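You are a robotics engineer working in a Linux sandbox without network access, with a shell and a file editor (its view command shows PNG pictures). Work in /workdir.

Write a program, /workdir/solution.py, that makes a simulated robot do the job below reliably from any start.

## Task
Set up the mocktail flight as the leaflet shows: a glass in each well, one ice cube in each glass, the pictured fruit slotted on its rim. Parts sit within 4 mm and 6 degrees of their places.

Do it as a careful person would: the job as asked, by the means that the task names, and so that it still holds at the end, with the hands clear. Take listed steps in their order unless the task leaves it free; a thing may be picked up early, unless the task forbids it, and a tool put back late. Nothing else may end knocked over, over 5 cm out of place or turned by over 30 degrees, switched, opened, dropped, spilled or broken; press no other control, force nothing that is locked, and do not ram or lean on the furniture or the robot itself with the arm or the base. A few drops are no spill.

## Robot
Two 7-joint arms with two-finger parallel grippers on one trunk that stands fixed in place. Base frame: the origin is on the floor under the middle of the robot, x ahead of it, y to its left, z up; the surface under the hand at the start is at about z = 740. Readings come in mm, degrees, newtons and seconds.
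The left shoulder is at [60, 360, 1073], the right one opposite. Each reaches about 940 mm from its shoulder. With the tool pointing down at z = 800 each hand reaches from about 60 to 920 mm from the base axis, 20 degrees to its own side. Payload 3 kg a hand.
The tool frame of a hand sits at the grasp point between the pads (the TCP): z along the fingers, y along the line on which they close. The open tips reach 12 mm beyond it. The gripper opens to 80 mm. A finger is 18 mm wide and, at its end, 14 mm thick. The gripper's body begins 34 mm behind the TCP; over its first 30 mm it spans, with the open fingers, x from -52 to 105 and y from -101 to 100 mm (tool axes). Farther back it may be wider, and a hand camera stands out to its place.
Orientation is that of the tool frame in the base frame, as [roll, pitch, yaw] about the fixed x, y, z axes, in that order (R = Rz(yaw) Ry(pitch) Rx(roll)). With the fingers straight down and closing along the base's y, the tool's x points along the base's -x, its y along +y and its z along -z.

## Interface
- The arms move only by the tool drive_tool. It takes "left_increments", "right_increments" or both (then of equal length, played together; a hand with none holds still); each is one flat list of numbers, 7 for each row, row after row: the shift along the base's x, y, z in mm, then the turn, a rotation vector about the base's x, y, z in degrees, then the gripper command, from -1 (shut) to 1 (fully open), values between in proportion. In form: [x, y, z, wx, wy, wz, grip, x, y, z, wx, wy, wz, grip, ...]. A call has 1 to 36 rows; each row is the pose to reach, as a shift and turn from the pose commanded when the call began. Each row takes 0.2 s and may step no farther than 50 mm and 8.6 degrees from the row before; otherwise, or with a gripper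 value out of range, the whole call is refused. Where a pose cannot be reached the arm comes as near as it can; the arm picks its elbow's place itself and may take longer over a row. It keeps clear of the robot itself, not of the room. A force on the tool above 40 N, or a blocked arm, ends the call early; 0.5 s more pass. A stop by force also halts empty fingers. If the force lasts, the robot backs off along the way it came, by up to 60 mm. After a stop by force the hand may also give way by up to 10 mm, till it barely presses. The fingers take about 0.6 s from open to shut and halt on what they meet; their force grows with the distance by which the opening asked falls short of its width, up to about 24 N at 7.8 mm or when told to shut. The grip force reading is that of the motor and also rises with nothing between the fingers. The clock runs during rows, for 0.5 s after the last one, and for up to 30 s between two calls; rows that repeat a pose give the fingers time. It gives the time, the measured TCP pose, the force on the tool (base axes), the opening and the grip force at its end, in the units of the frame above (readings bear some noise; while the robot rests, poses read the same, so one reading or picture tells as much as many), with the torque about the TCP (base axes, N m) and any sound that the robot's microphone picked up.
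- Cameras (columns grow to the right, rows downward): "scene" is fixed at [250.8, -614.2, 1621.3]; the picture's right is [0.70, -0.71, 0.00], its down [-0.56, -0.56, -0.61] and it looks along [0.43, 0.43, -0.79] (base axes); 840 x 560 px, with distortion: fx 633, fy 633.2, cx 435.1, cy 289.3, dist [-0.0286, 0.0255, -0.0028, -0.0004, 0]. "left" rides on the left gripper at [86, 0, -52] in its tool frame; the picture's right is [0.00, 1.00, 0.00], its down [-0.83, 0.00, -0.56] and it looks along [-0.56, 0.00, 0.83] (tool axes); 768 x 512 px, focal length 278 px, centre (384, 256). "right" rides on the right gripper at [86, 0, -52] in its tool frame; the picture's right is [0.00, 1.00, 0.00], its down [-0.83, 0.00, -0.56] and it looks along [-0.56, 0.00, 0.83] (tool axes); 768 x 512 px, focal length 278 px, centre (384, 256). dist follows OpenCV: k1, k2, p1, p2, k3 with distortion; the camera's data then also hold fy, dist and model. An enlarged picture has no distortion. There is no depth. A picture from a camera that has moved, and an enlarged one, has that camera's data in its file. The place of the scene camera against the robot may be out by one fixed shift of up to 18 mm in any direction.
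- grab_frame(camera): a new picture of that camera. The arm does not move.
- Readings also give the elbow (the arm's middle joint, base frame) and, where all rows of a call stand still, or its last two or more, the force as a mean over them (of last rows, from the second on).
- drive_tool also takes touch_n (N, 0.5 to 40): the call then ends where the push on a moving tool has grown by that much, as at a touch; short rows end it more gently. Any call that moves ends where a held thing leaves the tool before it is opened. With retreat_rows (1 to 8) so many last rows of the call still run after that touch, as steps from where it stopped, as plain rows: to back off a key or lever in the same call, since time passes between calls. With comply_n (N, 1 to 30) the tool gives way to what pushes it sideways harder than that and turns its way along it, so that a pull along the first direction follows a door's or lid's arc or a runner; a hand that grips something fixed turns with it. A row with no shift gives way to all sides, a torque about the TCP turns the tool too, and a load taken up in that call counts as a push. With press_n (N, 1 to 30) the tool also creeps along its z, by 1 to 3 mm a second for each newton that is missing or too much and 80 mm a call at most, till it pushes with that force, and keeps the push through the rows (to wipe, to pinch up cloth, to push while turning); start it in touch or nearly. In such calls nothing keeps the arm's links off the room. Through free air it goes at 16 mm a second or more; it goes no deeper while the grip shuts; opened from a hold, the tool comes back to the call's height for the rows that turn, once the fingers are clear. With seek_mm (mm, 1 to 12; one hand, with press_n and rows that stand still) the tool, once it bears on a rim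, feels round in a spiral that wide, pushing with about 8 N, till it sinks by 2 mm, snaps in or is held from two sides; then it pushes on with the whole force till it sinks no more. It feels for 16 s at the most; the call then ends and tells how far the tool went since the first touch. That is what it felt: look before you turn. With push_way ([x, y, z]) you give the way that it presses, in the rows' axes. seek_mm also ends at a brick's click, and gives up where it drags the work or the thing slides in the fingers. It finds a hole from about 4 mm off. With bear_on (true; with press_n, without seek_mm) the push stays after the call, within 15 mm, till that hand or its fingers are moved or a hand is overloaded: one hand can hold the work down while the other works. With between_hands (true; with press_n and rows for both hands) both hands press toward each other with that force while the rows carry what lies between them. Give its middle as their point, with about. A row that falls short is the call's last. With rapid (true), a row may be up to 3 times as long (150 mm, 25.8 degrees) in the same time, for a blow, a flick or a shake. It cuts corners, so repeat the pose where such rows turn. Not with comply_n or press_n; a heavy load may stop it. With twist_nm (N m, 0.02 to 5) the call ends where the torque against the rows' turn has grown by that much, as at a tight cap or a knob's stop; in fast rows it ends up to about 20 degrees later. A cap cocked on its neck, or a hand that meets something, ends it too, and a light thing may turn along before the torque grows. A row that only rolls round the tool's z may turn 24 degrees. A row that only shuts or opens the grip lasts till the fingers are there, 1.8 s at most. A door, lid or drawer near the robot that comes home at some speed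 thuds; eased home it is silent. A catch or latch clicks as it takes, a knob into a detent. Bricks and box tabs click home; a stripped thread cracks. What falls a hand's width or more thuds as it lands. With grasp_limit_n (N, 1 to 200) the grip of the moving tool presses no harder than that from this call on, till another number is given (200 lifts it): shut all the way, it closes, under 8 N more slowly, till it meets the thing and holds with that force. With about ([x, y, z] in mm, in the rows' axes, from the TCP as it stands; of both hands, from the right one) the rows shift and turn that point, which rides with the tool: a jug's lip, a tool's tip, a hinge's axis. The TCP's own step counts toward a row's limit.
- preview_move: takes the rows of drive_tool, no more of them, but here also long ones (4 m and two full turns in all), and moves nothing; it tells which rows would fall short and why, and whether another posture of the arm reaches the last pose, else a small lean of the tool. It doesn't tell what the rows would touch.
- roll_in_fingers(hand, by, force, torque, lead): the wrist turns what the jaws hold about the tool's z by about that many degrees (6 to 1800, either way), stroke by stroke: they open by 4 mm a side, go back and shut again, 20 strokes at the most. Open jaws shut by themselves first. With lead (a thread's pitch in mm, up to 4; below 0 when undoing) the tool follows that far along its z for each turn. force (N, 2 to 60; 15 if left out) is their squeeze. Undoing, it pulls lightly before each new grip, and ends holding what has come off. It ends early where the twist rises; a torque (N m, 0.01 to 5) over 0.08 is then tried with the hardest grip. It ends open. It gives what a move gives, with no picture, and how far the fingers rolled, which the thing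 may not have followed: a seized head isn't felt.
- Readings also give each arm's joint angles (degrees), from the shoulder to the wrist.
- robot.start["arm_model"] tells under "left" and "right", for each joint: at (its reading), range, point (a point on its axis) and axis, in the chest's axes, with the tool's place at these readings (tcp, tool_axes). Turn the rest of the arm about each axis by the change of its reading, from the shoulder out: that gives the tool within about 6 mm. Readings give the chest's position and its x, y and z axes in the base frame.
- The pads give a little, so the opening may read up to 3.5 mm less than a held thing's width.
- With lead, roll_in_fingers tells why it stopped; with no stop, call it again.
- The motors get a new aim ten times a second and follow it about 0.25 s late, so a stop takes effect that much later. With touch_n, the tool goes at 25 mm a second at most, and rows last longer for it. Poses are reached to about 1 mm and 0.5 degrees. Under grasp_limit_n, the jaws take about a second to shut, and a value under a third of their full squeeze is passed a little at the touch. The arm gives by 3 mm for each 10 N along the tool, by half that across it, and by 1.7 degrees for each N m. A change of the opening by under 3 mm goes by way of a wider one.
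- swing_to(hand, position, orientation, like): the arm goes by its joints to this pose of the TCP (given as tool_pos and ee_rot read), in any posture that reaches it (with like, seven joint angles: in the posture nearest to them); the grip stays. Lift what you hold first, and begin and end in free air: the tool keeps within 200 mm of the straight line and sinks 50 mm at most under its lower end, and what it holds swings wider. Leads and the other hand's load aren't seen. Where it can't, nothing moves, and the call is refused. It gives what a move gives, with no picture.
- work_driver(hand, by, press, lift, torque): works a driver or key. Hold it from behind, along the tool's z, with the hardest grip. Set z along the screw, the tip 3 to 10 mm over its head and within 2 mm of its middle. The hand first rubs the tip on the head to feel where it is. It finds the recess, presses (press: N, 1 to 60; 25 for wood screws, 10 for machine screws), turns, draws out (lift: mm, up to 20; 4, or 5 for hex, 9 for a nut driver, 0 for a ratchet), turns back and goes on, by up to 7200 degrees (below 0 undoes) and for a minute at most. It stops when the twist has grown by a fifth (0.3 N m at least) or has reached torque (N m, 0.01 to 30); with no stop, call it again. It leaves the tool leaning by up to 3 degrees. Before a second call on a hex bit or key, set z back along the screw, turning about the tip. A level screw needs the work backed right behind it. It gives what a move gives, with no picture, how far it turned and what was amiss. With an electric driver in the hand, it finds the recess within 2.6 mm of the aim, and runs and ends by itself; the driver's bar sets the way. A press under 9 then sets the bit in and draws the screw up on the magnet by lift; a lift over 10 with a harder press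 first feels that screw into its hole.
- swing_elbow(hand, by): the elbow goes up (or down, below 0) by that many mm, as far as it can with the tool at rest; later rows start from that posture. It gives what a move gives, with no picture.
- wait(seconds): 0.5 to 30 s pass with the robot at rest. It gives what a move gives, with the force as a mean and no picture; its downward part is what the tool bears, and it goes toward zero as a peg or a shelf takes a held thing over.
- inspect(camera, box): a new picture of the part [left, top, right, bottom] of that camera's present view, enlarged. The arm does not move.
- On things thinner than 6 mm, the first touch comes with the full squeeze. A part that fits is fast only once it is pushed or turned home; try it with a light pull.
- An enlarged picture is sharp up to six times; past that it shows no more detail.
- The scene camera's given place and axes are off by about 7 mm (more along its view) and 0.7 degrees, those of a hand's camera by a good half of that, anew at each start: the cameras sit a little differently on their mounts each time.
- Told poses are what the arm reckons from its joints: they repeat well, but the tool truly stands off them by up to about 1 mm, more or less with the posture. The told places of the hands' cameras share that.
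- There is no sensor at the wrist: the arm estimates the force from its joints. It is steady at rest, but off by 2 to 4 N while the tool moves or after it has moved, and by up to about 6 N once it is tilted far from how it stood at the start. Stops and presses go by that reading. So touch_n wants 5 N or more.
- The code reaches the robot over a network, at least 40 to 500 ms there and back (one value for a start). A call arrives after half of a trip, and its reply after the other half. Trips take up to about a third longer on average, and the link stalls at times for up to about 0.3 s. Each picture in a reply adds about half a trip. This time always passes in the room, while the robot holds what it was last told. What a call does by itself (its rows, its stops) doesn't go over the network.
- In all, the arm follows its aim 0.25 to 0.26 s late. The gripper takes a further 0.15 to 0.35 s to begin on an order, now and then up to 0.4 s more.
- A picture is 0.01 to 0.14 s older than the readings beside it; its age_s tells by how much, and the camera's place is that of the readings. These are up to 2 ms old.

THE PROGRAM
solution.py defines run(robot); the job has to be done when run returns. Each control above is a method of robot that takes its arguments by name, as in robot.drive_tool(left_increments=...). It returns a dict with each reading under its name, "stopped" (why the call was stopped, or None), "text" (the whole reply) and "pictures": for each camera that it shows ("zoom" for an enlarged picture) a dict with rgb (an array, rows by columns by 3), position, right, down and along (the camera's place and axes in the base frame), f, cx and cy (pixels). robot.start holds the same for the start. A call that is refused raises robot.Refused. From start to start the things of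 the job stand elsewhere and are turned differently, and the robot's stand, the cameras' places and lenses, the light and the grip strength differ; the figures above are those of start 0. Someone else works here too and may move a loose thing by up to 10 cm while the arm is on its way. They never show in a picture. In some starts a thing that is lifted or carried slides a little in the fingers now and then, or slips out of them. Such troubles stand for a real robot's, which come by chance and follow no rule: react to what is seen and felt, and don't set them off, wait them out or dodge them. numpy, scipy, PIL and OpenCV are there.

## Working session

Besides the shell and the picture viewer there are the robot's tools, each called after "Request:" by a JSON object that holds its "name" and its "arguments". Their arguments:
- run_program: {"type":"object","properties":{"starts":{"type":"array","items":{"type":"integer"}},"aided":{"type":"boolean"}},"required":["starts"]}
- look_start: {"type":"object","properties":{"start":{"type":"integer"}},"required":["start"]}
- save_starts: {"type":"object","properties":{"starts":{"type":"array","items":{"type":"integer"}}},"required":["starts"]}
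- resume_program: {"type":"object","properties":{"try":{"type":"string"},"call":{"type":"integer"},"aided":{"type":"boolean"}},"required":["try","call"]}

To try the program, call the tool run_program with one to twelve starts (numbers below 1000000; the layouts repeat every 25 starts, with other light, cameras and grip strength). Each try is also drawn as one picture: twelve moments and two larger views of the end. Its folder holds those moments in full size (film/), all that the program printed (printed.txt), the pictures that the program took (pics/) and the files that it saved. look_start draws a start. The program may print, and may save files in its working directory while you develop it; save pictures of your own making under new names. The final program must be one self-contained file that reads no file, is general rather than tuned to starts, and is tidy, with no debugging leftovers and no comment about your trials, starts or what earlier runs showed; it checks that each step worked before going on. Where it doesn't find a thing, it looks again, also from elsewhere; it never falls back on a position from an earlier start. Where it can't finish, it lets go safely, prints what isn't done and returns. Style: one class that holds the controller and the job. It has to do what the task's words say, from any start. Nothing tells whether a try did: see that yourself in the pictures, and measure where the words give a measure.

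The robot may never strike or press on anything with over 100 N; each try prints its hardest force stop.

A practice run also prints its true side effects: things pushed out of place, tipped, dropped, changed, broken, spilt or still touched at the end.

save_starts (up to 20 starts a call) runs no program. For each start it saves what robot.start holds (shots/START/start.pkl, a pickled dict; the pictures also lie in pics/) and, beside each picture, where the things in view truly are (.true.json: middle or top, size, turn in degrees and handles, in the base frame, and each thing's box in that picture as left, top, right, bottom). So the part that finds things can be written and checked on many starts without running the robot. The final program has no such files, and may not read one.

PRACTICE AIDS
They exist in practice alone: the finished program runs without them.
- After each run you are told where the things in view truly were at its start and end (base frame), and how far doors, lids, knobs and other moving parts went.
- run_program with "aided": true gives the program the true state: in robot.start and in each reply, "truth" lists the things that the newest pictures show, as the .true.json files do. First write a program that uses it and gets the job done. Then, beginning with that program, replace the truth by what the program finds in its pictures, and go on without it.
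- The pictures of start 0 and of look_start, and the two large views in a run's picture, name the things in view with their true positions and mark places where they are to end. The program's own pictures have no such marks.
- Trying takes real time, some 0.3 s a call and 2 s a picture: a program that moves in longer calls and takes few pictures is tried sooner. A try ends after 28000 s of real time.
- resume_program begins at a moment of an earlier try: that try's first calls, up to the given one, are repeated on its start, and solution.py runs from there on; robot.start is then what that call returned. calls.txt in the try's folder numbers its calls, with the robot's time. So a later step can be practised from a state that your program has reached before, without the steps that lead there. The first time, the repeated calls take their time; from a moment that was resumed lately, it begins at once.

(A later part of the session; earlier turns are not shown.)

```bash
cd /workdir; cat dev/p3_plan.py
```

```text
    # ---------------------------------------------------------------- planning

    @staticmethod
    def body_points():
        """Points on the hand behind its fingers, in the tool's frame."""
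        blocks = (((-19, 19), (-102, 102), (-48, -34), 7), ((-23, 23), (-102, 102), (-100, -55), 9),
                  ((-52, -31), (-18, 18), (-82, -47), 6), ((20, 64), (-24, 24), (-95, -55), 10),
                  ((64, 110), (-24, 24), (-95, -38), 8), ((-45, 45), (-45, 45), (-207, -105), 15))
        points = []
        for *spans, spacing in blocks:
            block = lattice(*(np.linspace(a, b, round((b - a) / spacing) + 1) for a, b in spans))
            points.append(block[((block == block.min(0)) | (block == block.max(0))).any(1)])
        return np.vstack(points)

    @staticmethod
    def finger_points(opening):
        x, out, z, side = lattice((-9, -3, 3, 9), (0, 0.33, 0.67, 1), np.arange(12, -31, -6), (-1, 1)).T
        y = opening / 2 + 15 * out + np.interp(z, (-30, -6), (13, 0))
        return np.stack([x, side * y, z], 1)

    @staticmethod
    def wrist_points(hand, pos, rot):
        """Points under the wrist, which is wide on its inner side, for the postures that the arm may choose."""
        along = rot[:, 2]
        flange = pos - HAND_LENGTH * along
        across = unit(np.cross(flange - SHOULDER * [1, SIDE[hand], 1], along))
        balls = np.outer((0, -45, -90), SIDE[hand] * across) - WRIST_OFFSET * np.cross(along, across)
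        balls = np.vstack([balls @ turn(SIDE[hand] * swing * along).T for swing in (-20, 10, 40, 70)])
        underside = unit(np.vstack([-UP, circle(-UP, 0.6, 6), circle(-UP, 2.5, 10)]))
        return (flange + balls[:, None] + WRIST_RADIUS * underside).reshape(-1, 3)

    def well(self, index, z=WELL_FLOOR, along=0.0):
        return to_world(self.board, [WELL_PITCH * (index - 2.5) + along, WELL_Y, z - BOARD_TOP])

    def place_for(self, kind, index):
        """The part as the leaflet shows it at this well."""
        rim = WELL_FLOOR + GLASS_HEIGHT
        z = rim - GLASS_DEPTH + CUBE_HALF[2] if kind == "cube" else rim
        place = thing_at(kind, self.well(index, z, FRUIT_SEAT * (kind in FRUITS)), wrap(yaw_of(self.board.rot) + 90, 180))
        place.well = index
        return place

    def block_of(self, part):
        if part.kind == "glass" and lean_of(part.rot) < 15:
            return [*part.pos[:2], 0, 0, 0, GLASS_RADIUS + 0.5, part.pos[2]]
        level = thing_at(part.kind, part.pos, yaw_of(part.rot))
        corners = to_local(level, to_world(part, self.corners(part.kind)))
        low, high = corners.min(0), corners.max(0)
        return self.block_on(level, (low + high)[:2] / 2, (high - low)[:2] / 2, part.pos[2] + high[2])

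    @staticmethod
    def block_on(frame, middle, half, top):
        return [*to_world(frame, [*middle, 0])[:2], yaw_of(frame.rot), *half, 0, top]

    def board_blocks(self):
        return [self.block_on(self.board, (0, 0), BOARD_HALF, BOARD_TOP),
                self.block_on(self.board, (-BOARD_HALF[0] - HANDLE_HALF[0], 0), HANDLE_HALF, BOARD_TOP)]

    def furnishing_blocks(self):
        """Upright blocks round all but the board and the parts: x, y, yaw, two half sizes, rounding and top."""
        blocks = [[800, side * (max(side * self.table[:, 1]) + 230), 0, 600, 200, 0, 1500] for side in (-1, 1)]
        if self.rack:
            blocks.append(self.block_on(self.rack, (0, 0), RACK_HALF, RACK_TOP))
            blocks += [self.block_on(self.rack, (0, y), (FIN_HALF, 2), FIN_TOP) for y in FIN_YS]
        if self.tray:
            x, y = TRAY_HALF
            blocks.append(self.block_on(self.tray, (0, 0), TRAY_HALF, TABLE))
            for a, b in product((-1, 1), (-1, 1)):
                rim = (((x - 3, 0), (5, y - 14)), ((0, y - 3), (x - 14, 5)), ((x - 9, y - 9), (5, 5)))
                blocks += [self.block_on(self.tray, np.multiply(middle, (a, b)), half, TRAY_TOP) for middle, half in rim]
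        if self.leaflet:
            blocks += [self.block_on(self.leaflet, (back + 100, 0), (100, self.leaflet.half_width), TABLE + height)
                       for back, height in ((-4, 45), (22, 100), (54, 260))]
        return blocks

    def known_parts(self, but=None):
        placed = [self.place_for(*key) for key in self.placed if not (but and key == (but.kind, but.well))]
        return [part for part in self.loose if part is not but] + placed

    def obstacles(self, but=None):
        return np.array(self.furnishing_blocks() + self.board_blocks() + [self.block_of(part) for part in self.known_parts(but)])

    @staticmethod
    def room_beside(points, blocks):
        """Level distance of each point from each block, below zero over it."""
        dx, dy = (points[:, None, k] - blocks[:, k] for k in (0, 1))
        cos, sin = np.cos(np.radians(blocks[:, 2])), np.sin(np.radians(blocks[:, 2]))
        a, b = abs(cos * dx + sin * dy) - blocks[:, 3], abs(cos * dy - sin * dx) - blocks[:, 4]
        return np.hypot(np.maximum(a, 0), np.maximum(b, 0)) + np.minimum(np.maximum(a, b), 0) - blocks[:, 5]

    def clearance(self, points, blocks):
        beside, above = self.room_beside(points, blocks), points[:, 2:] - blocks[:, 6]
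        return np.hypot(np.maximum(beside, 0), np.maximum(above, 0)).min(initial=99)

    def strain(self, hand, pos, rot):
        """Zero for a pose that the arm takes with ease, rising toward its limits, and infinite beyond them."""
        arm = pos - SHOULDER * [1, SIDE[hand], 1]
        along = rot[:, 2]
        flange = arm - HAND_LENGTH * along
        wrist = flange - WRIST_OFFSET * unit(flange - flange @ along * along)
        span = np.linalg.norm(wrist)
        at_wrist = np.arccos(np.clip((FOREARM ** 2 + span ** 2 - UPPER_ARM ** 2) / (2 * FOREARM * span), -1, 1))
        bend = np.degrees(np.arccos(wrist @ along / span) - at_wrist) - FOREARM_KINK
        outward = SIDE[hand] * (self.winding(hand, rot) - heading_of(arm))
        sideways = abs(along @ unit(np.cross(UP, arm)))
        shares = np.array([(span - 685) / 27, (-19 - bend) / 10, (-12 - outward) / 10,
                           (outward - 30) / 170, (sideways - 0.3) / 0.27])
        misses = sum(apart(pos, pose.pos) < 40 and np.trace(rot.T @ pose.rot) > 2.95 for pose in self.unreached[hand])
        return np.inf if shares.max() > 1 else 2 * (np.maximum(shares, 0) ** 2).sum() + 8 * misses

    @staticmethod
    def width_of(kind):
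        if kind in FRUITS:
            return 2 * FRUITS[kind].radius
        return {"glass": 2 * GLASS_RADIUS, "cube": 2 * CUBE_HALF[0], "web": WELL_PITCH - 2 * WELL_RADIUS}[kind]

    @staticmethod
    def fingertip_drop(rot, opening=0.0):
        return -(lattice((-9, 9), (-opening / 2 - 10, opening / 2 + 10), (12,)) @ rot[2]).min()

    def ways_to_hold(self, part, purpose):
        """Heading, tilt, height of the tool over the part's origin, opening and drawback of each possible grip."""
        width, yaw = self.width_of(part.kind), wrap(yaw_of(part.rot), 180)
        for tilt in TILTS:
            drop = self.fingertip_drop(tool_rot(0, tilt))
            if part.kind == "glass":
                yield from ((heading, tilt, -4, width + 14, 0) for heading in range(-96, 97, 6))
            elif part.kind == "web":
                yield yaw, tilt, drop - 6.5, width + 16, 0
            elif part.kind in FRUITS:
                yield yaw, tilt, 15.5 if FRUITS[part.kind].wedge else 5, width + 12, 0
            elif purpose == "slide":
                if not 0 < tilt < 24:
                    yield from ((heading, tilt, CUBE_HALF[2] + drop, 6, 0) for heading in range(-120, 121, 10))
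            else:
                slants, depths = ((0, -12, 12, -24, 24), (15, 7)) if purpose == "pick" else ((0,), (15,))
                for side, slant, depth in product(range(0, 360, 90), slants, depths):
                    rise, opening = CUBE_HALF[2] + drop - depth, width + 11 + abs(slant) / 3.3
                    yield yaw + side + slant, tilt, rise, opening, abs(slant) / 2 + (depth < 10) * (3 + tilt / 10)

    def all_grips(self, part, blocks, purpose):
        """The grips for which a hand has room and reach where the part is, the cheapest first."""
        rim = WELL_FLOOR + GLASS_HEIGHT
        over_glass = part.well is not None and part.kind != "glass"
        near = blocks[(self.room_beside(part.pos[None], blocks)[0] < 200) & (blocks[:, 6] > (rim + 8) * over_glass)]
        grips = []
        for heading, tilt, rise, opening, drawback in self.ways_to_hold(part, purpose):
            rot, pos = tool_rot(heading, tilt), at_height(part.pos, rim + 17 if over_glass else part.pos[2] + rise)
            strains = {hand: max(self.strain(hand, pos, rot), self.strain(hand, at_height(pos, rim + 88), rot)) for hand in SIDE}
            if min(strains.values()) == np.inf:
                continue
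            hand_room = self.clearance(np.vstack([self.body, self.finger_points(opening)]) @ rot.T + pos, near)
            for hand in (hand for hand in SIDE if strains[hand] < np.inf):
                room = min(hand_room, self.clearance(self.wrist_points(hand, pos, rot), blocks))
                cost = drawback + strains[hand] + (max(0, 11 - room) / 4) ** 2 + abs(tilt - 30) / 30
                if room > 2.5:
                    grips.append(Record(hand=hand, heading=heading, tilt=tilt, rise=rise, opening=opening, cost=cost))
        return sorted(grips, key=lambda grip: grip.cost)

    def grips(self, part, blocks, purpose):
        """The best grip for each hand and tilt."""
        return {(grip.hand, grip.tilt): grip for grip in self.all_grips(part, blocks, purpose)[::-1]}

    def grip_to_turn(self, glass, angle):
        """A grip in which the glass can be turned in its well, and how much of the angle it allows."""
        grips = self.all_grips(glass, self.obstacles(but=glass), "pick")
        pairs = [(a, b) for a in grips for b in grips if (a.hand, a.tilt) == (b.hand, b.tilt)]
        if not pairs:
            raise RuntimeError("no hand has room to turn the glass")
        a, b = min(pairs, key=lambda pair: pair[0].cost + pair[1].cost + abs(pair[1].heading - pair[0].heading - angle) / 3)
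        return a, np.clip(angle, b.heading - a.heading - 3, b.heading - a.heading + 3)

    @staticmethod
    def link(picks, puts):
        """The cheapest two grips, one to pick up and one to put down, that share hand and tilt."""
        legs = [Record(pick=picks[key], put=puts[key], cost=picks[key].cost + puts[key].cost) for key in picks if key in puts]
        return min(legs, key=lambda leg: leg.cost, default=Record(cost=np.inf))

    def free_fins(self, kind):
        places = [thing_at(kind, at_height(to_world(self.rack, [x, y, 0]), FIN_TOP), yaw_of(self.rack.rot))
                  for x in (-36, -18, 0, 18, 36) for y in FIN_YS if self.rack]
        return [place for place in places if all(apart(place.pos, other.pos) > 30 for other in self.loose if other.kind != kind)]

    def free_spots(self, blocks, least, ample):
        """Spots on the table with room round them, best in the middle between the arms."""
        spots = lattice(range(560, 821, 15), range(-330, 331, 15), (TABLE,))
        room = self.room_beside(spots, blocks).min(1)
        merit = np.minimum(room, ample) - 0.25 * abs(spots[:, 1]) - 0.1 * abs(spots[:, 0] - 690)
        chosen = []
        for k in np.argsort(-merit):
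            if room[k] > least and self.edge_room(spots[k]) > least + 20 and all(apart(spots[k], spot) > 44 for spot in chosen):
                chosen.append(spots[k])
        return chosen

    def resting_places(self, part, blocks):
        """Free places where the part can stand for a while: on the table, or for a fruit on the rack."""
        if part.kind in FRUITS:
            return self.free_fins(part.kind)
        half = self.width_of(part.kind) / 2
        spots = self.free_spots(blocks, half + 16, half + 55)[:14]
        return [thing_at(part.kind, spot - UP * self.corners(part.kind)[:, 2].min()) for spot in spots]

    def plan(self, parts, goal):
        """The part that is best taken to the goal, and its way there as pairs of leg and place."""
        puts = self.grips(goal, self.obstacles(), "put")
        picks = [self.grips(part, self.obstacles(but=part), "pick") for part in parts]
        legs = [self.link(grips, puts) for grips in picks]
        plans = [Record(part=part, way=[(leg, goal)], cost=leg.cost) for part, leg in zip(parts, legs)]
        blocks = self.obstacles(but=parts[0] if len(parts) == 1 else None)
        for tried, rest in enumerate(self.resting_places(goal, blocks)):
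            if min(plan.cost for plan in plans) < RELAY_COST + tried:
                break
            there = self.grips(rest, blocks, "put")
            onward = self.link(there, puts)
            for part, grips in zip(parts, picks):
                leg = self.link(grips, there)
                plans.append(Record(part=part, way=[(leg, rest), (onward, goal)], cost=leg.cost + onward.cost + RELAY_COST))
        return self.cheapest(plans)

    @staticmethod
    def cheapest(plans):
        best = min(plans, key=lambda plan: plan.cost, default=Record(cost=np.inf))
        if best.cost == np.inf:
            raise RuntimeError("no hand has room and reach for it")
        return best

    def lift_over(self, points, blocks, berth):
        """How far the points have to rise to be over all blocks that they come this near."""
        return (blocks[:, 6] - points[:, 2:])[self.room_beside(points, blocks) < berth].max(initial=-np.inf)

    def arm_points(self, hand, pose):
        return np.vstack([to_world(pose, self.body), self.wrist_points(hand, pose.pos, pose.rot)])

    def low_path(self, hand, end):
        """Poses that carry the load no higher than need be, and round what is in the way rather than over it."""
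        def height_for_load(pose):
            return pose.pos[2] + 12 + self.lift_over(to_world(pose, load), blocks, 14)

        def height_for_arm(pose):
            return pose.pos[2] + 12 + self.lift_over(self.arm_points(hand, pose), blocks, 22)

        start, held, blocks = self.aim[hand], self.held[hand], self.obstacles()
        load = np.vstack([to_world(held, self.corners(held.kind)), *self.finger_blocks(self.span[hand])])
        floor, middle = min(start.pos[2], end.pos[2]), self.line(hand, start, end, 1)
        ways = []
        for share, aside in product((0.25, 0.5, 0.75), (0, -40, 40, -80, 80, -130, 130)):
            via = middle[int(share * len(middle))]
            via = Record(pos=via.pos + aside * unit(np.cross(UP, end.pos - start.pos)), rot=via.rot)
            poses = [start, *self.line(hand, start, via, 20), *self.line(hand, via, end, 20)]
            lifts = np.array([max(height_for_load(pose) - floor, 0) for pose in poses])
            risks = [(self.ground(pose.pos) > TABLE) + max(0, 60 - self.edge_room(pose.pos)) / 6
                     + min(self.strain(hand, pose.pos, pose.rot), 50) for pose in poses]
            length = apart(start.pos, via.pos) + apart(via.pos, end.pos)
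            ways.append(Record(poses=poses, cost=length * np.mean(1 + lifts / 12 + risks)))
        poses = self.cheapest(ways).poses
        heights = [max(height_for_load(pose), height_for_arm(pose)) for pose in poses]
        ramps = maximum_filter(heights, 3) - 20 * abs(np.subtract.outer(*[np.arange(len(poses))] * 2))
        stops = [Record(pos=at_height(pose.pos, z), rot=pose.rot) for pose, z in zip(poses, ramps.max(1, initial=floor))]
        return [pose for a, b in zip([start, *stops], [*stops, end]) for pose in self.line(hand, a, b, 22)]

    def is_near(self, part, points, gap):
        return self.clearance(points, np.array([self.block_of(part)])) < gap

    def plan_aside(self, parts, swept):
        """The part that is best moved out of a space, and its way to a resting place."""
        plans = []
        for part in parts:
            blocks = self.obstacles(but=part)
            picks = self.grips(part, blocks, "pick")
            for rest in [rest for rest in self.resting_places(part, blocks) if not self.is_near(rest, swept, 15)][:4]:
                leg = self.link(picks, self.grips(rest, blocks, "put"))
                plans.append(Record(part=part, way=[(leg, rest)], cost=leg.cost))
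        return self.cheapest(plans)

    def strain_round(self, hand, pose):
        """The strain at a pose and on the way down to it."""
        return max(self.strain(hand, pos, pose.rot) for pos in (pose.pos, at_height(pose.pos, TABLE + 150)))

    def least_lift(self, hand, pose, opening, blocks, berth):
        """How far the hand has to rise from a pose so as to touch nothing."""
        points = np.vstack([to_world(pose, self.finger_points(opening)) - UP, self.arm_points(hand, pose) - 5 * UP])
        return max(self.lift_over(points, blocks, berth), TABLE - points[:, 2].min())

    def holds_on_stray(self, part):
        """Heading, point of contact, width, drawback and the part as it is then held, for a part that lies any way."""
        normal = part.rot[:, 0]
        flat = part.kind == "glass" or abs(normal[2]) > 0.985
        facing = heading_of(part.rot[:, 2] if flat else normal)
        if part.kind == "glass":
            for twist, (down, drawback) in product((0, 180), ((14, 0), (38, 2))):
                yield facing + twist, to_world(part, -down * UP), 2 * GLASS_RADIUS, drawback, part
            return
        outline = to_world(part, self.fruit_profile(part.kind))
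        for twist in range(0, 360, 180 if not flat else 15 if FRUITS[part.kind].wedge else 36):
            across = outline @ yawed(facing + twist)[:, 1]
            a, b = outline[[across.argmin(), across.argmax()]]
            if np.linalg.norm(a - b) < np.hypot(np.ptp(across), 14):
                yield facing + twist, (a + b) / 2, np.ptp(across), 2 * (np.linalg.norm(a - b) - np.ptp(across)), part
        top = outline[outline[:, 2].argmax()]
        top = top + 11 * unit(middle_of(part) - top)
        raised = turn(np.degrees(np.arctan2(normal[2], np.hypot(*normal[:2]))) * yawed(facing)[:, 1])
        pinched = Record(kind=part.kind, pos=top + raised @ (part.pos - top), rot=raised @ part.rot)
        for twist in (-90, 90) if abs(normal[2]) < 0.7 else ():
            yield facing + twist, top, 2 * FRUIT_HALF_THICKNESS, 1, pinched

    def stray_grips(self, part, blocks):
        """The poses in which a hand has room and reach to take a stray part, the cheapest first."""
        grips, rolls = [], (0, -16, 16, -26, 26, -34, 34) if part.kind == "glass" else (0,)
        for hold, tilt, roll, hand in product(self.holds_on_stray(part), STRAY_TILTS, rolls, SIDE):
            heading, point, width, drawback, held = hold
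            rot, opening = turn(roll * part.rot[:, 2]) @ tool_rot(heading, tilt), max(width + 12, 26)
            pose = Record(pos=point - rot @ [-np.clip(tilt / 4, -5, 5), 0, 8.5], rot=rot)
            cost = drawback + abs(roll) / 8 + self.strain_round(hand, pose)
            if cost == np.inf:
                continue
            lift, wary_lift = (max(self.least_lift(hand, pose, opening, blocks, berth), -5) for berth in (2.5, 8))
            pose.pos[2] += lift
            held = seen_from(pose, held)
            if lift < (5 if part.kind == "glass" else 2) and to_world(held, self.corners(part.kind))[:, 2].min() > -31:
                cost += (lift + 5) / 3 + 3 * (wary_lift > lift + 1)
                grips.append(Record(hand=hand, pose=pose, tilt=tilt, width=width, opening=opening, held=held, cost=cost))
        return sorted(grips, key=lambda grip: grip.cost)

    def best_move(self, moves, blocks):
        """Of moves that are given as grip, place and drawback, the cheapest one that the hand has room and reach for."""
        best = Record(cost=np.inf)
        for grip, place, drawback in sorted(moves, key=lambda move: move[0].cost + move[2]):
            rot, cost = place.rot @ grip.held.rot.T, grip.cost + drawback
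            if cost >= best.cost:
                break
            pose = Record(pos=place.pos - rot @ grip.held.pos, rot=rot)
            cost += self.strain_round(grip.hand, pose)
            if cost < best.cost and self.least_lift(grip.hand, pose, grip.opening, blocks, 7) < 1.5:
                best = Record(grip=grip, place=place, cost=cost)
        return best

    def resting(self, kind, spot, rot):
        """A part in this attitude with its middle over a spot, touching the table."""
        part = part_round(kind, spot, rot)
        part.pos[2] = TABLE - (self.corners(kind) @ rot[2]).min()
        return part

    def plan_righting(self, grips, beds, blocks):
        """The move that turns a stray part nearly upright and sets it down: a glass on a bed, a fruit on a fin."""
        moves = []
        for grip, tilt in product(grips, STRAY_TILTS):
            kind, rot = grip.held.kind, tool_rot(0, tilt) @ grip.held.rot
            lean = lean_of(rot)
            if kind == "glass" and lean < GLASS_RIGHTING_LEAN:
                moves += [(grip, self.resting(kind, bed, yawed(heading) @ rot), (lean / 12) ** 2 + rank)
                          for rank, bed in enumerate(beds) for heading in range(-48, 49, 12)]
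            elif kind in FRUITS and lean < FRUIT_RIGHTING_LEAN and abs(rot[2, 1]) < 0.1:
                for fin, half_turn in product(self.free_fins(kind), (0, 180)):
                    turned = yawed(yaw_of(fin.rot) + half_turn - yaw_of(rot)) @ rot
                    pos = fin.pos + FRUIT_HALF_THICKNESS * abs(rot[2, 0]) * UP
                    moves.append((grip, Record(kind=kind, pos=pos, rot=turned, well=None), (lean / 22) ** 2 + 20 * abs(rot[2, 1])))
        return self.best_move(moves, blocks)

    def plan_laying(self, grips, beds, blocks):
        """The move that lays a stray part on a bed, or lets it tip over there, such that it can then be righted."""
        moves = []
        for foot in range(0, 360, 30):
            lying = self.resting(grips[0].held.kind, beds[0], leaning(foot, 90))
            onward = self.plan_righting(self.stray_grips(lying, blocks), beds, blocks).cost
            for grip, (tip, swing) in product(grips, ((0, 0), (-24, 0), (24, 0), (0, -22), (0, 22))):
                rot = tool_rot(0, grip.tilt + tip) @ turn([swing, 0, 0]) @ grip.held.rot
                normal = rot[:, 0] * np.sign(rot[2, 0])
                flat = lying.kind == "glass" or abs(grip.pose.rot[2] @ grip.held.rot[:, 0]) > 0.3
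                if flat == (tip == swing == 0) and (flat or normal[2] > 0.3) and grip.tilt + tip in STRAY_TILTS:
                    fall = 0 if lying.kind == "glass" else np.degrees(np.arccos(min(normal[2], 1)))
                    fallen = turn(fall * unit(np.cross(normal, UP))) @ rot
                    place = self.resting(lying.kind, beds[0], yawed(foot - heading_of(-fallen[:, 2])) @ rot)
                    moves.append((grip, place, onward + abs(swing) / 10))
        return self.best_move(moves, blocks)

    def plan_stray(self, part):
        blocks = self.obstacles(but=part)
        grips, beds = self.stray_grips(part, blocks), self.free_spots(blocks, 50, 130)[:3]
        if not (grips and beds):
            raise RuntimeError(f"no hand has room and reach for the stray {part.kind}")
        move = self.plan_righting(grips, beds, blocks)
        return move if move.cost < np.inf else self.cheapest([self.plan_laying(grips, beds, blocks)])

    def pick_cost(self, part, blocks):
        return min((grip.cost for grip in self.all_grips(part, blocks, "put")), default=np.inf)

    def plan_slide(self, cubes):
        """Where no cube can be gripped squarely and with ease: the one that is best slid to where it can, or None."""
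        best = Record(cost=min(self.pick_cost(cube, self.obstacles(but=cube)) for cube in cubes), part=None)
        for cube in cubes if best.cost > 2.5 else ():
            blocks = self.obstacles(but=cube)
            higher = blocks[blocks[:, 6] > self.ground(cube.pos) + 1]
            touches = {(grip.hand, grip.heading, grip.tilt): grip for grip in self.all_grips(cube, blocks, "slide")}
            for distance, direction in product((15, 30, 50, 75, 105, 140), circle([0, 0, 0], 1, 12)):
                place = Record(kind="cube", pos=cube.pos + distance * direction, rot=cube.rot, well=None)
                track = np.linspace(cube.pos, place.pos, distance // 5 + 1)[1:]
                swept = (track[:, None] + self.corners("cube") @ cube.rot.T).reshape(-1, 3)
                if (self.room_beside(swept, higher).min() < 0.5
                        or self.edge_room(place.pos) < min(40, self.edge_room(cube.pos) - 0.5)
                        or any(self.ground(point) != self.ground(cube.pos) for point in track)):
                    continue
                cost = SLIDE_COST + distance / 50
                cost += self.pick_cost(place, blocks) if cost < best.cost else 0
                for end in self.all_grips(place, blocks, "slide") if cost < best.cost else ():
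                    start = touches.get((end.hand, end.heading, end.tilt))
                    if start and cost + max(start.cost, end.cost) / 3 < best.cost:
                        best = Record(part=cube, grip=start, place=place, cost=cost + max(start.cost, end.cost) / 3)
        return best if best.part else None

    def plan_pull(self, pull):
        """The web by which the board is best pulled, the grip on it, and points of the space that arm and board sweep."""
        def swept_by(points):
            return np.vstack([points - [back, 0, 0] for back in np.linspace(0, pull, 4)])

        outline = to_world(self.board, lattice(np.linspace(-1, 1, 55), (-1, 1), (-1,)) * [*BOARD_HALF, 19])
        fixed = np.array(self.furnishing_blocks() + [self.block_of(part) for part in self.loose if part.kind in FRUITS])
        plans = []
        for between in (0.5, 1.5, 2.5, 3.5, 4.5):
            web = thing_at("web", self.well(between, BOARD_TOP), yaw_of(self.board.rot) + 90)
            for grip in self.all_grips(web, fixed, "pick"):
                pose = Record(pos=web.pos + grip.rise * UP, rot=tool_rot(grip.heading, grip.tilt))
                arm = swept_by(self.arm_points(grip.hand, pose))
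                swept = np.vstack([arm, swept_by(outline)])
                in_the_way = sum(self.is_near(part, swept, 5) for part in self.loose)
                if self.clearance(arm, fixed) > 2:
                    plans.append(Record(web=web, grip=grip, swept=swept, cost=grip.cost + 3 * abs(between - 2.5) + 2 * in_the_way))
        return self.cheapest(plans)

    def reach_cost(self, pull):
        """The strain at the worst well, were the board so much nearer."""
        places = [self.place_for(kind, index) for index, fruit in enumerate(FRUITS) for kind in ("cube", fruit)]
        poses = [(at_height(place.pos, TABLE + 100) - [pull, 0, 0], tool_rot(yaw_of(place.rot), 38)) for place in places]
        return max(min(self.strain(hand, *pose) for hand in SIDE) for pose in poses)

    def pull_needed(self):
        """How far the board has to come toward the robot for every well to be in easy reach."""
        if self.reach_cost(0) < 1.6:
            return 0
        return next((pull for pull in range(15, 91, 3) if self.reach_cost(pull) < (1.0 if pull < 45 else np.inf)), 45)
```

```bash
cd /workdir; sed -n 1,300p dev/p2_see.py
```

```text
    # ---------------------------------------------------------------- pictures

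    def make_view(self, hand, picture, tool, width):
        """A picture with its corrected camera and a mask of what the own hand leaves free."""
        mount = self.mount[hand]
        view = Record(hand=hand, picture=picture, tool=tool, width=width, rgb=np.asarray(picture["rgb"], np.float32),
                      eye=to_world(tool, mount.pos), axes=(tool.rot @ mount.rot).T,
                      f=picture["f"], centre=np.array([picture["cx"], picture["cy"]]) - 0.5)
        view = self.corrected(view, self.camera_fix[hand])
        view.free = np.pad(np.ones(np.subtract(view.rgb.shape[:2], 8), np.uint8), 4)
        palm_row = self.project(view, to_world(tool, [[20, 0, -34], [24, 0, -60]]))[:, 1].min()
        view.free[max(0, int(palm_row) - 4):] = 0
        for block in self.finger_blocks(width):
            view = self.without(view, to_world(tool, block))
        return view

    def remade(self, view):
        return self.make_view(view.hand, view.picture, view.tool, view.width)

    def balanced(self, view):
        """The view with its colour cast taken out, going by the table's blue top."""
        points = lattice(range(590, 900, 10), range(-560, 561, 10), (TABLE,))
        colours = sample(view.rgb, self.project(view, points[self.shown(view, points)])[None])[0]
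        warmth = self.warmth(colours)
        blue = np.median(colours[warmth <= np.percentile(warmth, 40)], axis=0) + 1
        return Record(**{**vars(view), "rgb": view.rgb * np.float32(TABLE_HUE) * blue[1] / blue})

    @staticmethod
    def whitened(view):
        """The view in greys that are the lighter the whiter a thing is, which sets ice off from all but glare."""
        red, green, blue = cv2.split(view.rgb)
        whiteness = 1.5 * cv2.min(cv2.min(red, green), blue) - 0.5 * cv2.max(cv2.max(red, green), blue)
        glare = cv2.erode(np.uint8(np.min(view.picture["rgb"], axis=-1) > 235), np.ones((9, 9)))
        return Record(**{**vars(view), "rgb": cv2.merge([np.maximum(whiteness, 0)] * 3), "free": view.free & (1 - glare)})

    @staticmethod
    def hazed(view):
        """The view in greys that are the lighter the paler a colour is, as it is behind a lying glass."""
        return Record(**{**vars(view), "rgb": cv2.merge([320 * (view.rgb.min(-1) + 5) / (view.rgb.max(-1) + 5)] * 3)})

    @staticmethod
    def corrected(view, fix):
        return Record(**{**vars(view), "eye": view.eye + fix[:3] @ view.axes, "axes": turn(fix[3:]) @ view.axes})

    @staticmethod
    def unmasked(view):
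        return Record(**{**vars(view), "free": np.ones_like(view.free)})

    def without(self, view, corners):
        """The view with the hull of these corners masked out."""
        hull = cv2.convexHull(np.round(self.project(view, corners)).astype(np.int32))
        free = cv2.polylines(cv2.fillConvexPoly(view.free.copy(), hull, 0), [hull], True, 0, 7)
        return Record(**{**vars(view), "free": free})

    def look(self, hand, at=None, zoom=2.0):
        """A new view from the hand's camera, enlarged round a point if one is given."""
        if at is None:
            picture = self.robot.grab_frame(camera=hand)["pictures"][hand]
        else:
            mount = self.mount[hand]
            ray = to_local(mount, to_local(self.tool(hand), at))
            half = mount.size / 2 / zoom
            middle = np.clip(mount.size / 2 + mount.f * ray[:2] / ray[2], half, mount.size - half)
            box = [int(v) for v in (*(middle - half), *(middle + half))]
            picture = self.robot.inspect(camera=hand, box=box)["pictures"]["zoom"]
        return self.make_view(hand, picture, self.tool(hand), self.state[hand + "_grip_width"])

    @staticmethod
    def project(view, points):
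        rays = (points - view.eye) @ view.axes.T
        return view.centre + view.f * rays[..., :2] / np.maximum(rays[..., 2:], 1.0)

    def shown(self, view, points):
        return sample(view.free, self.project(view, points)[None])[0] > 0

    def colour_at(self, view, points):
        return np.median(sample(view.rgb, self.project(view, points)[None])[0], axis=0)

    @staticmethod
    def plane(xs, ys, z, cell):
        x, y = np.meshgrid(np.arange(*xs, cell), np.arange(*ys, cell), indexing="ij")
        return np.stack([x, y, np.full(x.shape, z)], -1)

    def mosaic(self, views, z):
        """The level plane z in colour, each cell from the view most nearly above it."""
        cells = self.plane(MAP_X, MAP_Y, z, MAP_CELL)
        image, nearest = np.zeros(cells.shape, np.float32), np.full(cells.shape[:2], np.inf)
        for view in views:
            pixels = self.project(view, cells)
            distance = np.linalg.norm((cells - view.eye)[..., :2], axis=-1)
            better = (sample(view.free, pixels) > 0) & (distance < nearest)
            image[better] = sample(cv2.GaussianBlur(view.rgb, (0, 0), 1.0), pixels)[better]
            nearest[better] = distance[better]
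        return cells, image

    @staticmethod
    def warmth(rgb):
        return np.log((rgb[..., 0] + 5) / (rgb[..., 2] + 5))

    # ---------------------------------------------------------------- shapes

    @staticmethod
    def finger_blocks(width):
        blocks = []
        for side in (-1, 1):
            pad = lattice((-9, 9), (-0.5, 15), (-6, 12))
            shank = np.vstack([lattice((-10, 10), (7, 16), (-6,)), lattice((-11, 11), (14, 28), (-28, -36))])
            blocks += [(block + [0, width / 2, 0]) * [1, side, 1] for block in (pad, shank)]
        return blocks

    @staticmethod
    def fruit_profile(kind):
        """The convex outline of a fruit in its middle plane."""
        fruit = FRUITS[kind]
        if fruit.wedge:
            across = np.linspace(-fruit.radius, fruit.radius, 11)
            top = [(0, y, 18 - 6 * (y / fruit.radius) ** 2) for y in across]
            return np.array([(0, -8.5, -30), *top, (0, 8.5, -30)])
        angles = np.radians(np.linspace(-168, 168, 29))
        return np.stack([0 * angles, fruit.radius * np.sin(angles), fruit.radius * np.cos(angles) - 3], 1)

    def corners(self, kind):
        """Points whose hull is the part."""
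        if kind == "glass":
            return np.vstack([circle([0, 0, 0], GLASS_RADIUS + 0.5), circle([0, 0, -GLASS_HEIGHT], 24)])
        if kind == "cube":
            corner = CUBE_HALF + CUBE_ROUNDING * (unit(lattice((0, 1), (0, 1), (0, 1))[1:]) - 1)
            return np.vstack([corner * signs for signs in lattice((-1, 1), (-1, 1), (-1, 1))])
        return np.vstack([self.fruit_profile(kind) + [side * FRUIT_HALF_THICKNESS, 0, 0] for side in (-1, 1)])

    @staticmethod
    def silhouette(corners, eye):
        along = unit(corners.mean(0) - eye)
        right = unit(np.cross(along, [0.31, 0.83, 0.17]))
        rays = (corners - eye) @ np.array([right, np.cross(along, right), along]).T
        flat = (1000 * rays[:, :2] / rays[:, 2:]).astype(np.float32)
        return corners[cv2.convexHull(flat, clockwise=True, returnPoints=False)[:, 0]]

    @staticmethod
    def averted(rows, eye):
        """Those points of a top edge whose wall is turned away from the eye, so that the edge is sharp."""
        outward = np.cross(rows[:, 3:6], UP)
        return rows[((rows[:, :3] - eye) * outward).sum(1) > -5]

    def edges_of(self, thing, view):
        """The edges that a thing shows in a view, in the thing's frame."""
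        kind, eye = thing.kind, to_local(thing, view.eye)
        if kind == "glass" and is_fallen(thing):
            wall = np.vstack([circle([0, 0, z], radius) for radius, z in GLASS_PROFILE])
            rows = curve(self.silhouette(wall, eye), LIGHTER, 3)
            radii, heights = np.transpose(GLASS_PROFILE[::-1])
            rows[:, :2] = unit(rows[:, :2]) * np.interp(rows[:, 2:3], heights, radii)
            return rows
        if kind == "glass":
            inner, outer = (circle([0, 0, 0], radius, 40) for radius in RIM_RADII)
            return np.vstack([curve(inner, LIGHTER, 4), curve(outer, DARKER, 4)])
        if kind == "cube":
            return curve(self.silhouette(self.corners(kind), eye), LIGHTER, 1.5)
        if kind == "board":
            x, y = BOARD_HALF
            rows = [self.averted(curve([(-x, -y, 0), (x, -y, 0), (x, y, 0), (-x, y, 0)], WARMER, 9), eye)]
            for well in range(6):
                hole = circle([WELL_PITCH * (well - 2.5), WELL_Y, 0], WELL_RADIUS, 24)
                rows.append(self.averted(curve(hole[::-1], (0.8, 0.5, 0.2), 6), eye))
            round_pictures = ((0, 14.4, (0, 0.8, 0.6)), (2, 14.9, (0, 1, 0)),
                              (3, 14.5, (-0.6, 0.8, 0)), (4, 14.6, (0, 0.7, 0.7)))
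            for well, radius, tint in round_pictures:
                rows.append(curve(circle([WELL_PITCH * (well - 2.5), PICTURE_Y, 0.7], radius, 24), tint, 6))
            return np.vstack(rows)
        if kind == "rack":
            x, y = RACK_HALF
            top = FIN_TOP - RACK_TOP
            rows = [self.averted(curve([(-x, -y, 0), (x, -y, 0), (x, y, 0), (-x, y, 0)], (0.9, 0.3, -0.2), 4), eye)]
            for fin, side in product(FIN_YS, (-1.5, 1.5)):
                ends = [(-FIN_HALF, fin + side, top), (FIN_HALF, fin + side, top)]
                rows.append(self.averted(curve(ends if side < 0 else ends[::-1], ANY, 6, closed=False), eye))
            return np.vstack(rows)
        outline = curve(self.silhouette(self.corners(kind), eye), ANY, 2)
        rows = [outline[(abs(outline[:, 1]) > 5) | (outline[:, 2] > 0)]]
        if abs(eye[0]) > 0.2 * np.linalg.norm(eye):
            face = [np.sign(eye[0]) * FRUIT_HALF_THICKNESS, 0, 0]
            mouth = self.fruit_profile(kind)[0, 2]
            slot = [(0, -4.6, mouth), (0, -2.1, mouth + 6), (0, -2.1, 0),
                    (0, 2.1, 0), (0, 2.1, mouth + 6), (0, 4.6, mouth)]
            rows.append(curve(np.add(slot, face), ANY, 2, closed=False))
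        return np.vstack(rows)

    @staticmethod
    def pad_edges():
        """The edges of the black pads of the fully open fingers, in the tool frame."""
        lines = (((8.8, 49.3, 7), (8.8, 49.3, -5)), ((7, 47.75, -6), (-7, 47.75, -6)),
                 ((-8.8, 47.5, -5.4), (-8.8, 42.5, -5.4)), ((6.5, 42.5, 11.5), (6.5, 48.5, 11.5)))
        return np.vstack([curve(np.multiply(ends, [1, side, 1])[::-side], DARKER, 1.2, closed=False)
                          for ends in lines for side in (-1, 1)])

    # ---------------------------------------------------------------- fitting shapes to pictures

    def trace(self, view, frame, rows):
        """Where edge rows fall in the picture, and the direction there toward their outside."""
        pixels = self.project(view, to_world(frame, rows[:, :3]))
        along = unit(self.project(view, to_world(frame, rows[:, :3] + 0.3 * rows[:, 3:6])) - pixels)
        return pixels, np.stack([-along[:, 1], along[:, 0]], 1)

    @staticmethod
    def contrast(change, tints):
        return np.where(tints.any(-1), (change * tints).sum(-1), np.linalg.norm(change, axis=-1))

    def find_edges(self, view, frame, rows, reach):
        """For each edge row, the best edge in the picture within reach (mm) across it."""
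        pixels, outward = self.trace(view, frame, rows)
        scale = view.f / np.median((to_world(frame, rows[:, :3]) - view.eye) @ view.axes[2])
        span = max(1.5, reach * scale)
        steps = np.arange(-np.ceil(span) - 2, np.ceil(span) + 2.1, 0.5)
        lines = pixels[:, None] + outward[:, None] * steps[:, None]
        along = outward[:, None, ::-1] * [1, -1]
        profiles = sum(sample(view.rgb, lines + k * along) for k in (-1.5, 0, 1.5)) / 3
        change = -10 * gaussian_filter1d(profiles, 2, axis=1, order=1)
        strength = self.contrast(change, rows[:, None, 6:])
        peaks = (strength >= np.roll(strength, 1, 1)) & (strength >= np.roll(strength, -1, 1))
        merit = np.where(peaks & (abs(steps) <= span), strength * np.exp(-0.7 * (steps / span) ** 2), 0)
        best = np.clip(merit.argmax(1), 1, len(steps) - 2)
        before, top, after = (strength[np.arange(len(best)), best + k] for k in (-1, 0, 1))
        offset = steps[best] + 0.25 * np.clip((before - after) / (before - 2 * top + after - 1e-6), -1, 1)
        seen = sample(view.free, pixels[None])[0] > 0
        sharp = seen & (merit.max(1) > 0) & (top > 7)
        return Record(pixels=pixels + outward * offset[:, None], outward=outward, span=span, scale=scale, seen=seen, sharp=sharp,
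                      close=sharp & (abs(offset) < max(1.1, 0.7 * scale)))

    def align(self, scene, start, spread, reach):
        """Parameters for which scene(parameters), a list of view, frame and edge rows, meets the pictures' edges."""
        found = [self.find_edges(*sight, reach) for sight in scene(start)]

        def gaps(parameters):
            return np.concatenate([
                ((self.project(view, to_world(frame, rows[:, :3])) - edges.pixels) * edges.outward).sum(1)[edges.sharp]
                for (view, frame, rows), edges in zip(scene(parameters), found)])

        gap = gaps(start)
        slopes = np.stack([(gaps(start + 0.01 * way) - gap) / 0.01 for way in np.eye(len(start))], 1)
        tolerance = np.concatenate([np.full(edges.sharp.sum(), edges.span / 4) for edges in found])
        trust = np.concatenate([np.full(edges.sharp.sum(), 12 / len(edges.sharp) / max(0.3, 0.15 * edges.scale) ** 2)
                                for edges in found])
        step = np.zeros(len(start))
        for slack in (4, 2, 1, 1, 1):
            weighted = slopes.T * trust / (1 + ((gap + slopes @ step) / (slack * tolerance)) ** 2)
            step = -np.linalg.solve(weighted @ slopes + np.diag(spread ** -2), weighted @ gap + start * spread ** -2)
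        return start + step

    @staticmethod
    def blurred(view, blur):
        """The view prepared for a search that tolerates errors of so many pixels."""
        return Record(**{**vars(view), "rgb": cv2.GaussianBlur(view.rgb, (0, 0), 0.6 * blur), "blur": blur})

    def search(self, view, frame, rows, shifts):
        """Edge contrast of a shape in a blurred view, for each of many shifts."""
        outward = self.trace(view, frame, rows)[1] * 1.2 * view.blur
        pixels = self.project(view, to_world(frame, rows[:, :3]) + shifts[:, None])
        change = sample(view.rgb, pixels - outward) - sample(view.rgb, pixels + outward)
        seen = sample(view.free, pixels) > 0
        return (np.tanh(self.contrast(change, rows[:, 6:]) / 45) * seen).sum(1) / np.maximum(seen.sum(1), len(rows) / 3)

    def fit(self, view, thing, within=0.0, yaws=(0,), spread=(20, 20, 0.01, 0.01, 0.01, 20), squash=1.0):
        """The thing where the view shows it, sought so far round and at these turns."""
        if thing.kind == "cube":
            view = self.whitened(view)
        if within:
            step = max(1.0, within / 14)
            shifts = lattice(*[np.arange(-within, within + 0.1, step)] * 2, (0,))
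            soft = self.blurred(view, max(1.2, 0.7 * step * view.f / np.linalg.norm(thing.pos - view.eye)))
            trials = [Record(kind=thing.kind, pos=thing.pos, rot=yawed(yaw) @ thing.rot) for yaw in yaws]
            thing = max((self.best_shift([soft], trial, shifts, squash) for trial in trials), key=lambda trial: trial.quality)
        return self.refine([view], thing, spread, squash)

    def best_shift(self, views, thing, shifts, squash=1.0):
        merit = np.mean([self.search(view, thing, self.squashed_edges(thing, view, squash), shifts) for view in views], axis=0)
        return Record(kind=thing.kind, pos=thing.pos + shifts[merit.argmax()], rot=thing.rot, quality=merit.max())

    def squashed_edges(self, thing, view, squash):
        return self.edges_of(thing, view) * [1, squash, 1, 1, squash, 1, 1, 1, 1]

    def refine(self, views, thing, spread, squash=1.0):
        """The thing brought onto the edges in these views, with the share of its edges that were found as its quality.

        The spread tells how freely it may shift and turn.
        """
        def posed(change):
            return Record(kind=thing.kind, pos=thing.pos + change[:3], rot=turn(change[3:]) @ thing.rot, well=None)

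        change = np.zeros(6)
        for reach in (2.2, 1.4, 0.8):
            sights = [(view, self.squashed_edges(posed(change), view, squash)) for view in views]
            change = self.align(lambda c: [(view, posed(c), rows) for view, rows in sights], change, np.array(spread, float), reach)
        result = posed(change)
        found = [self.find_edges(view, result, rows, 1.1) for view, rows in sights]
        seen = np.concatenate([edges.seen for edges in found])
        result.seen, result.quality = seen.mean(), sum(edges.close.sum() for edges in found) / max(seen.sum(), 20)
        return result

    # ---------------------------------------------------------------- finding things
```

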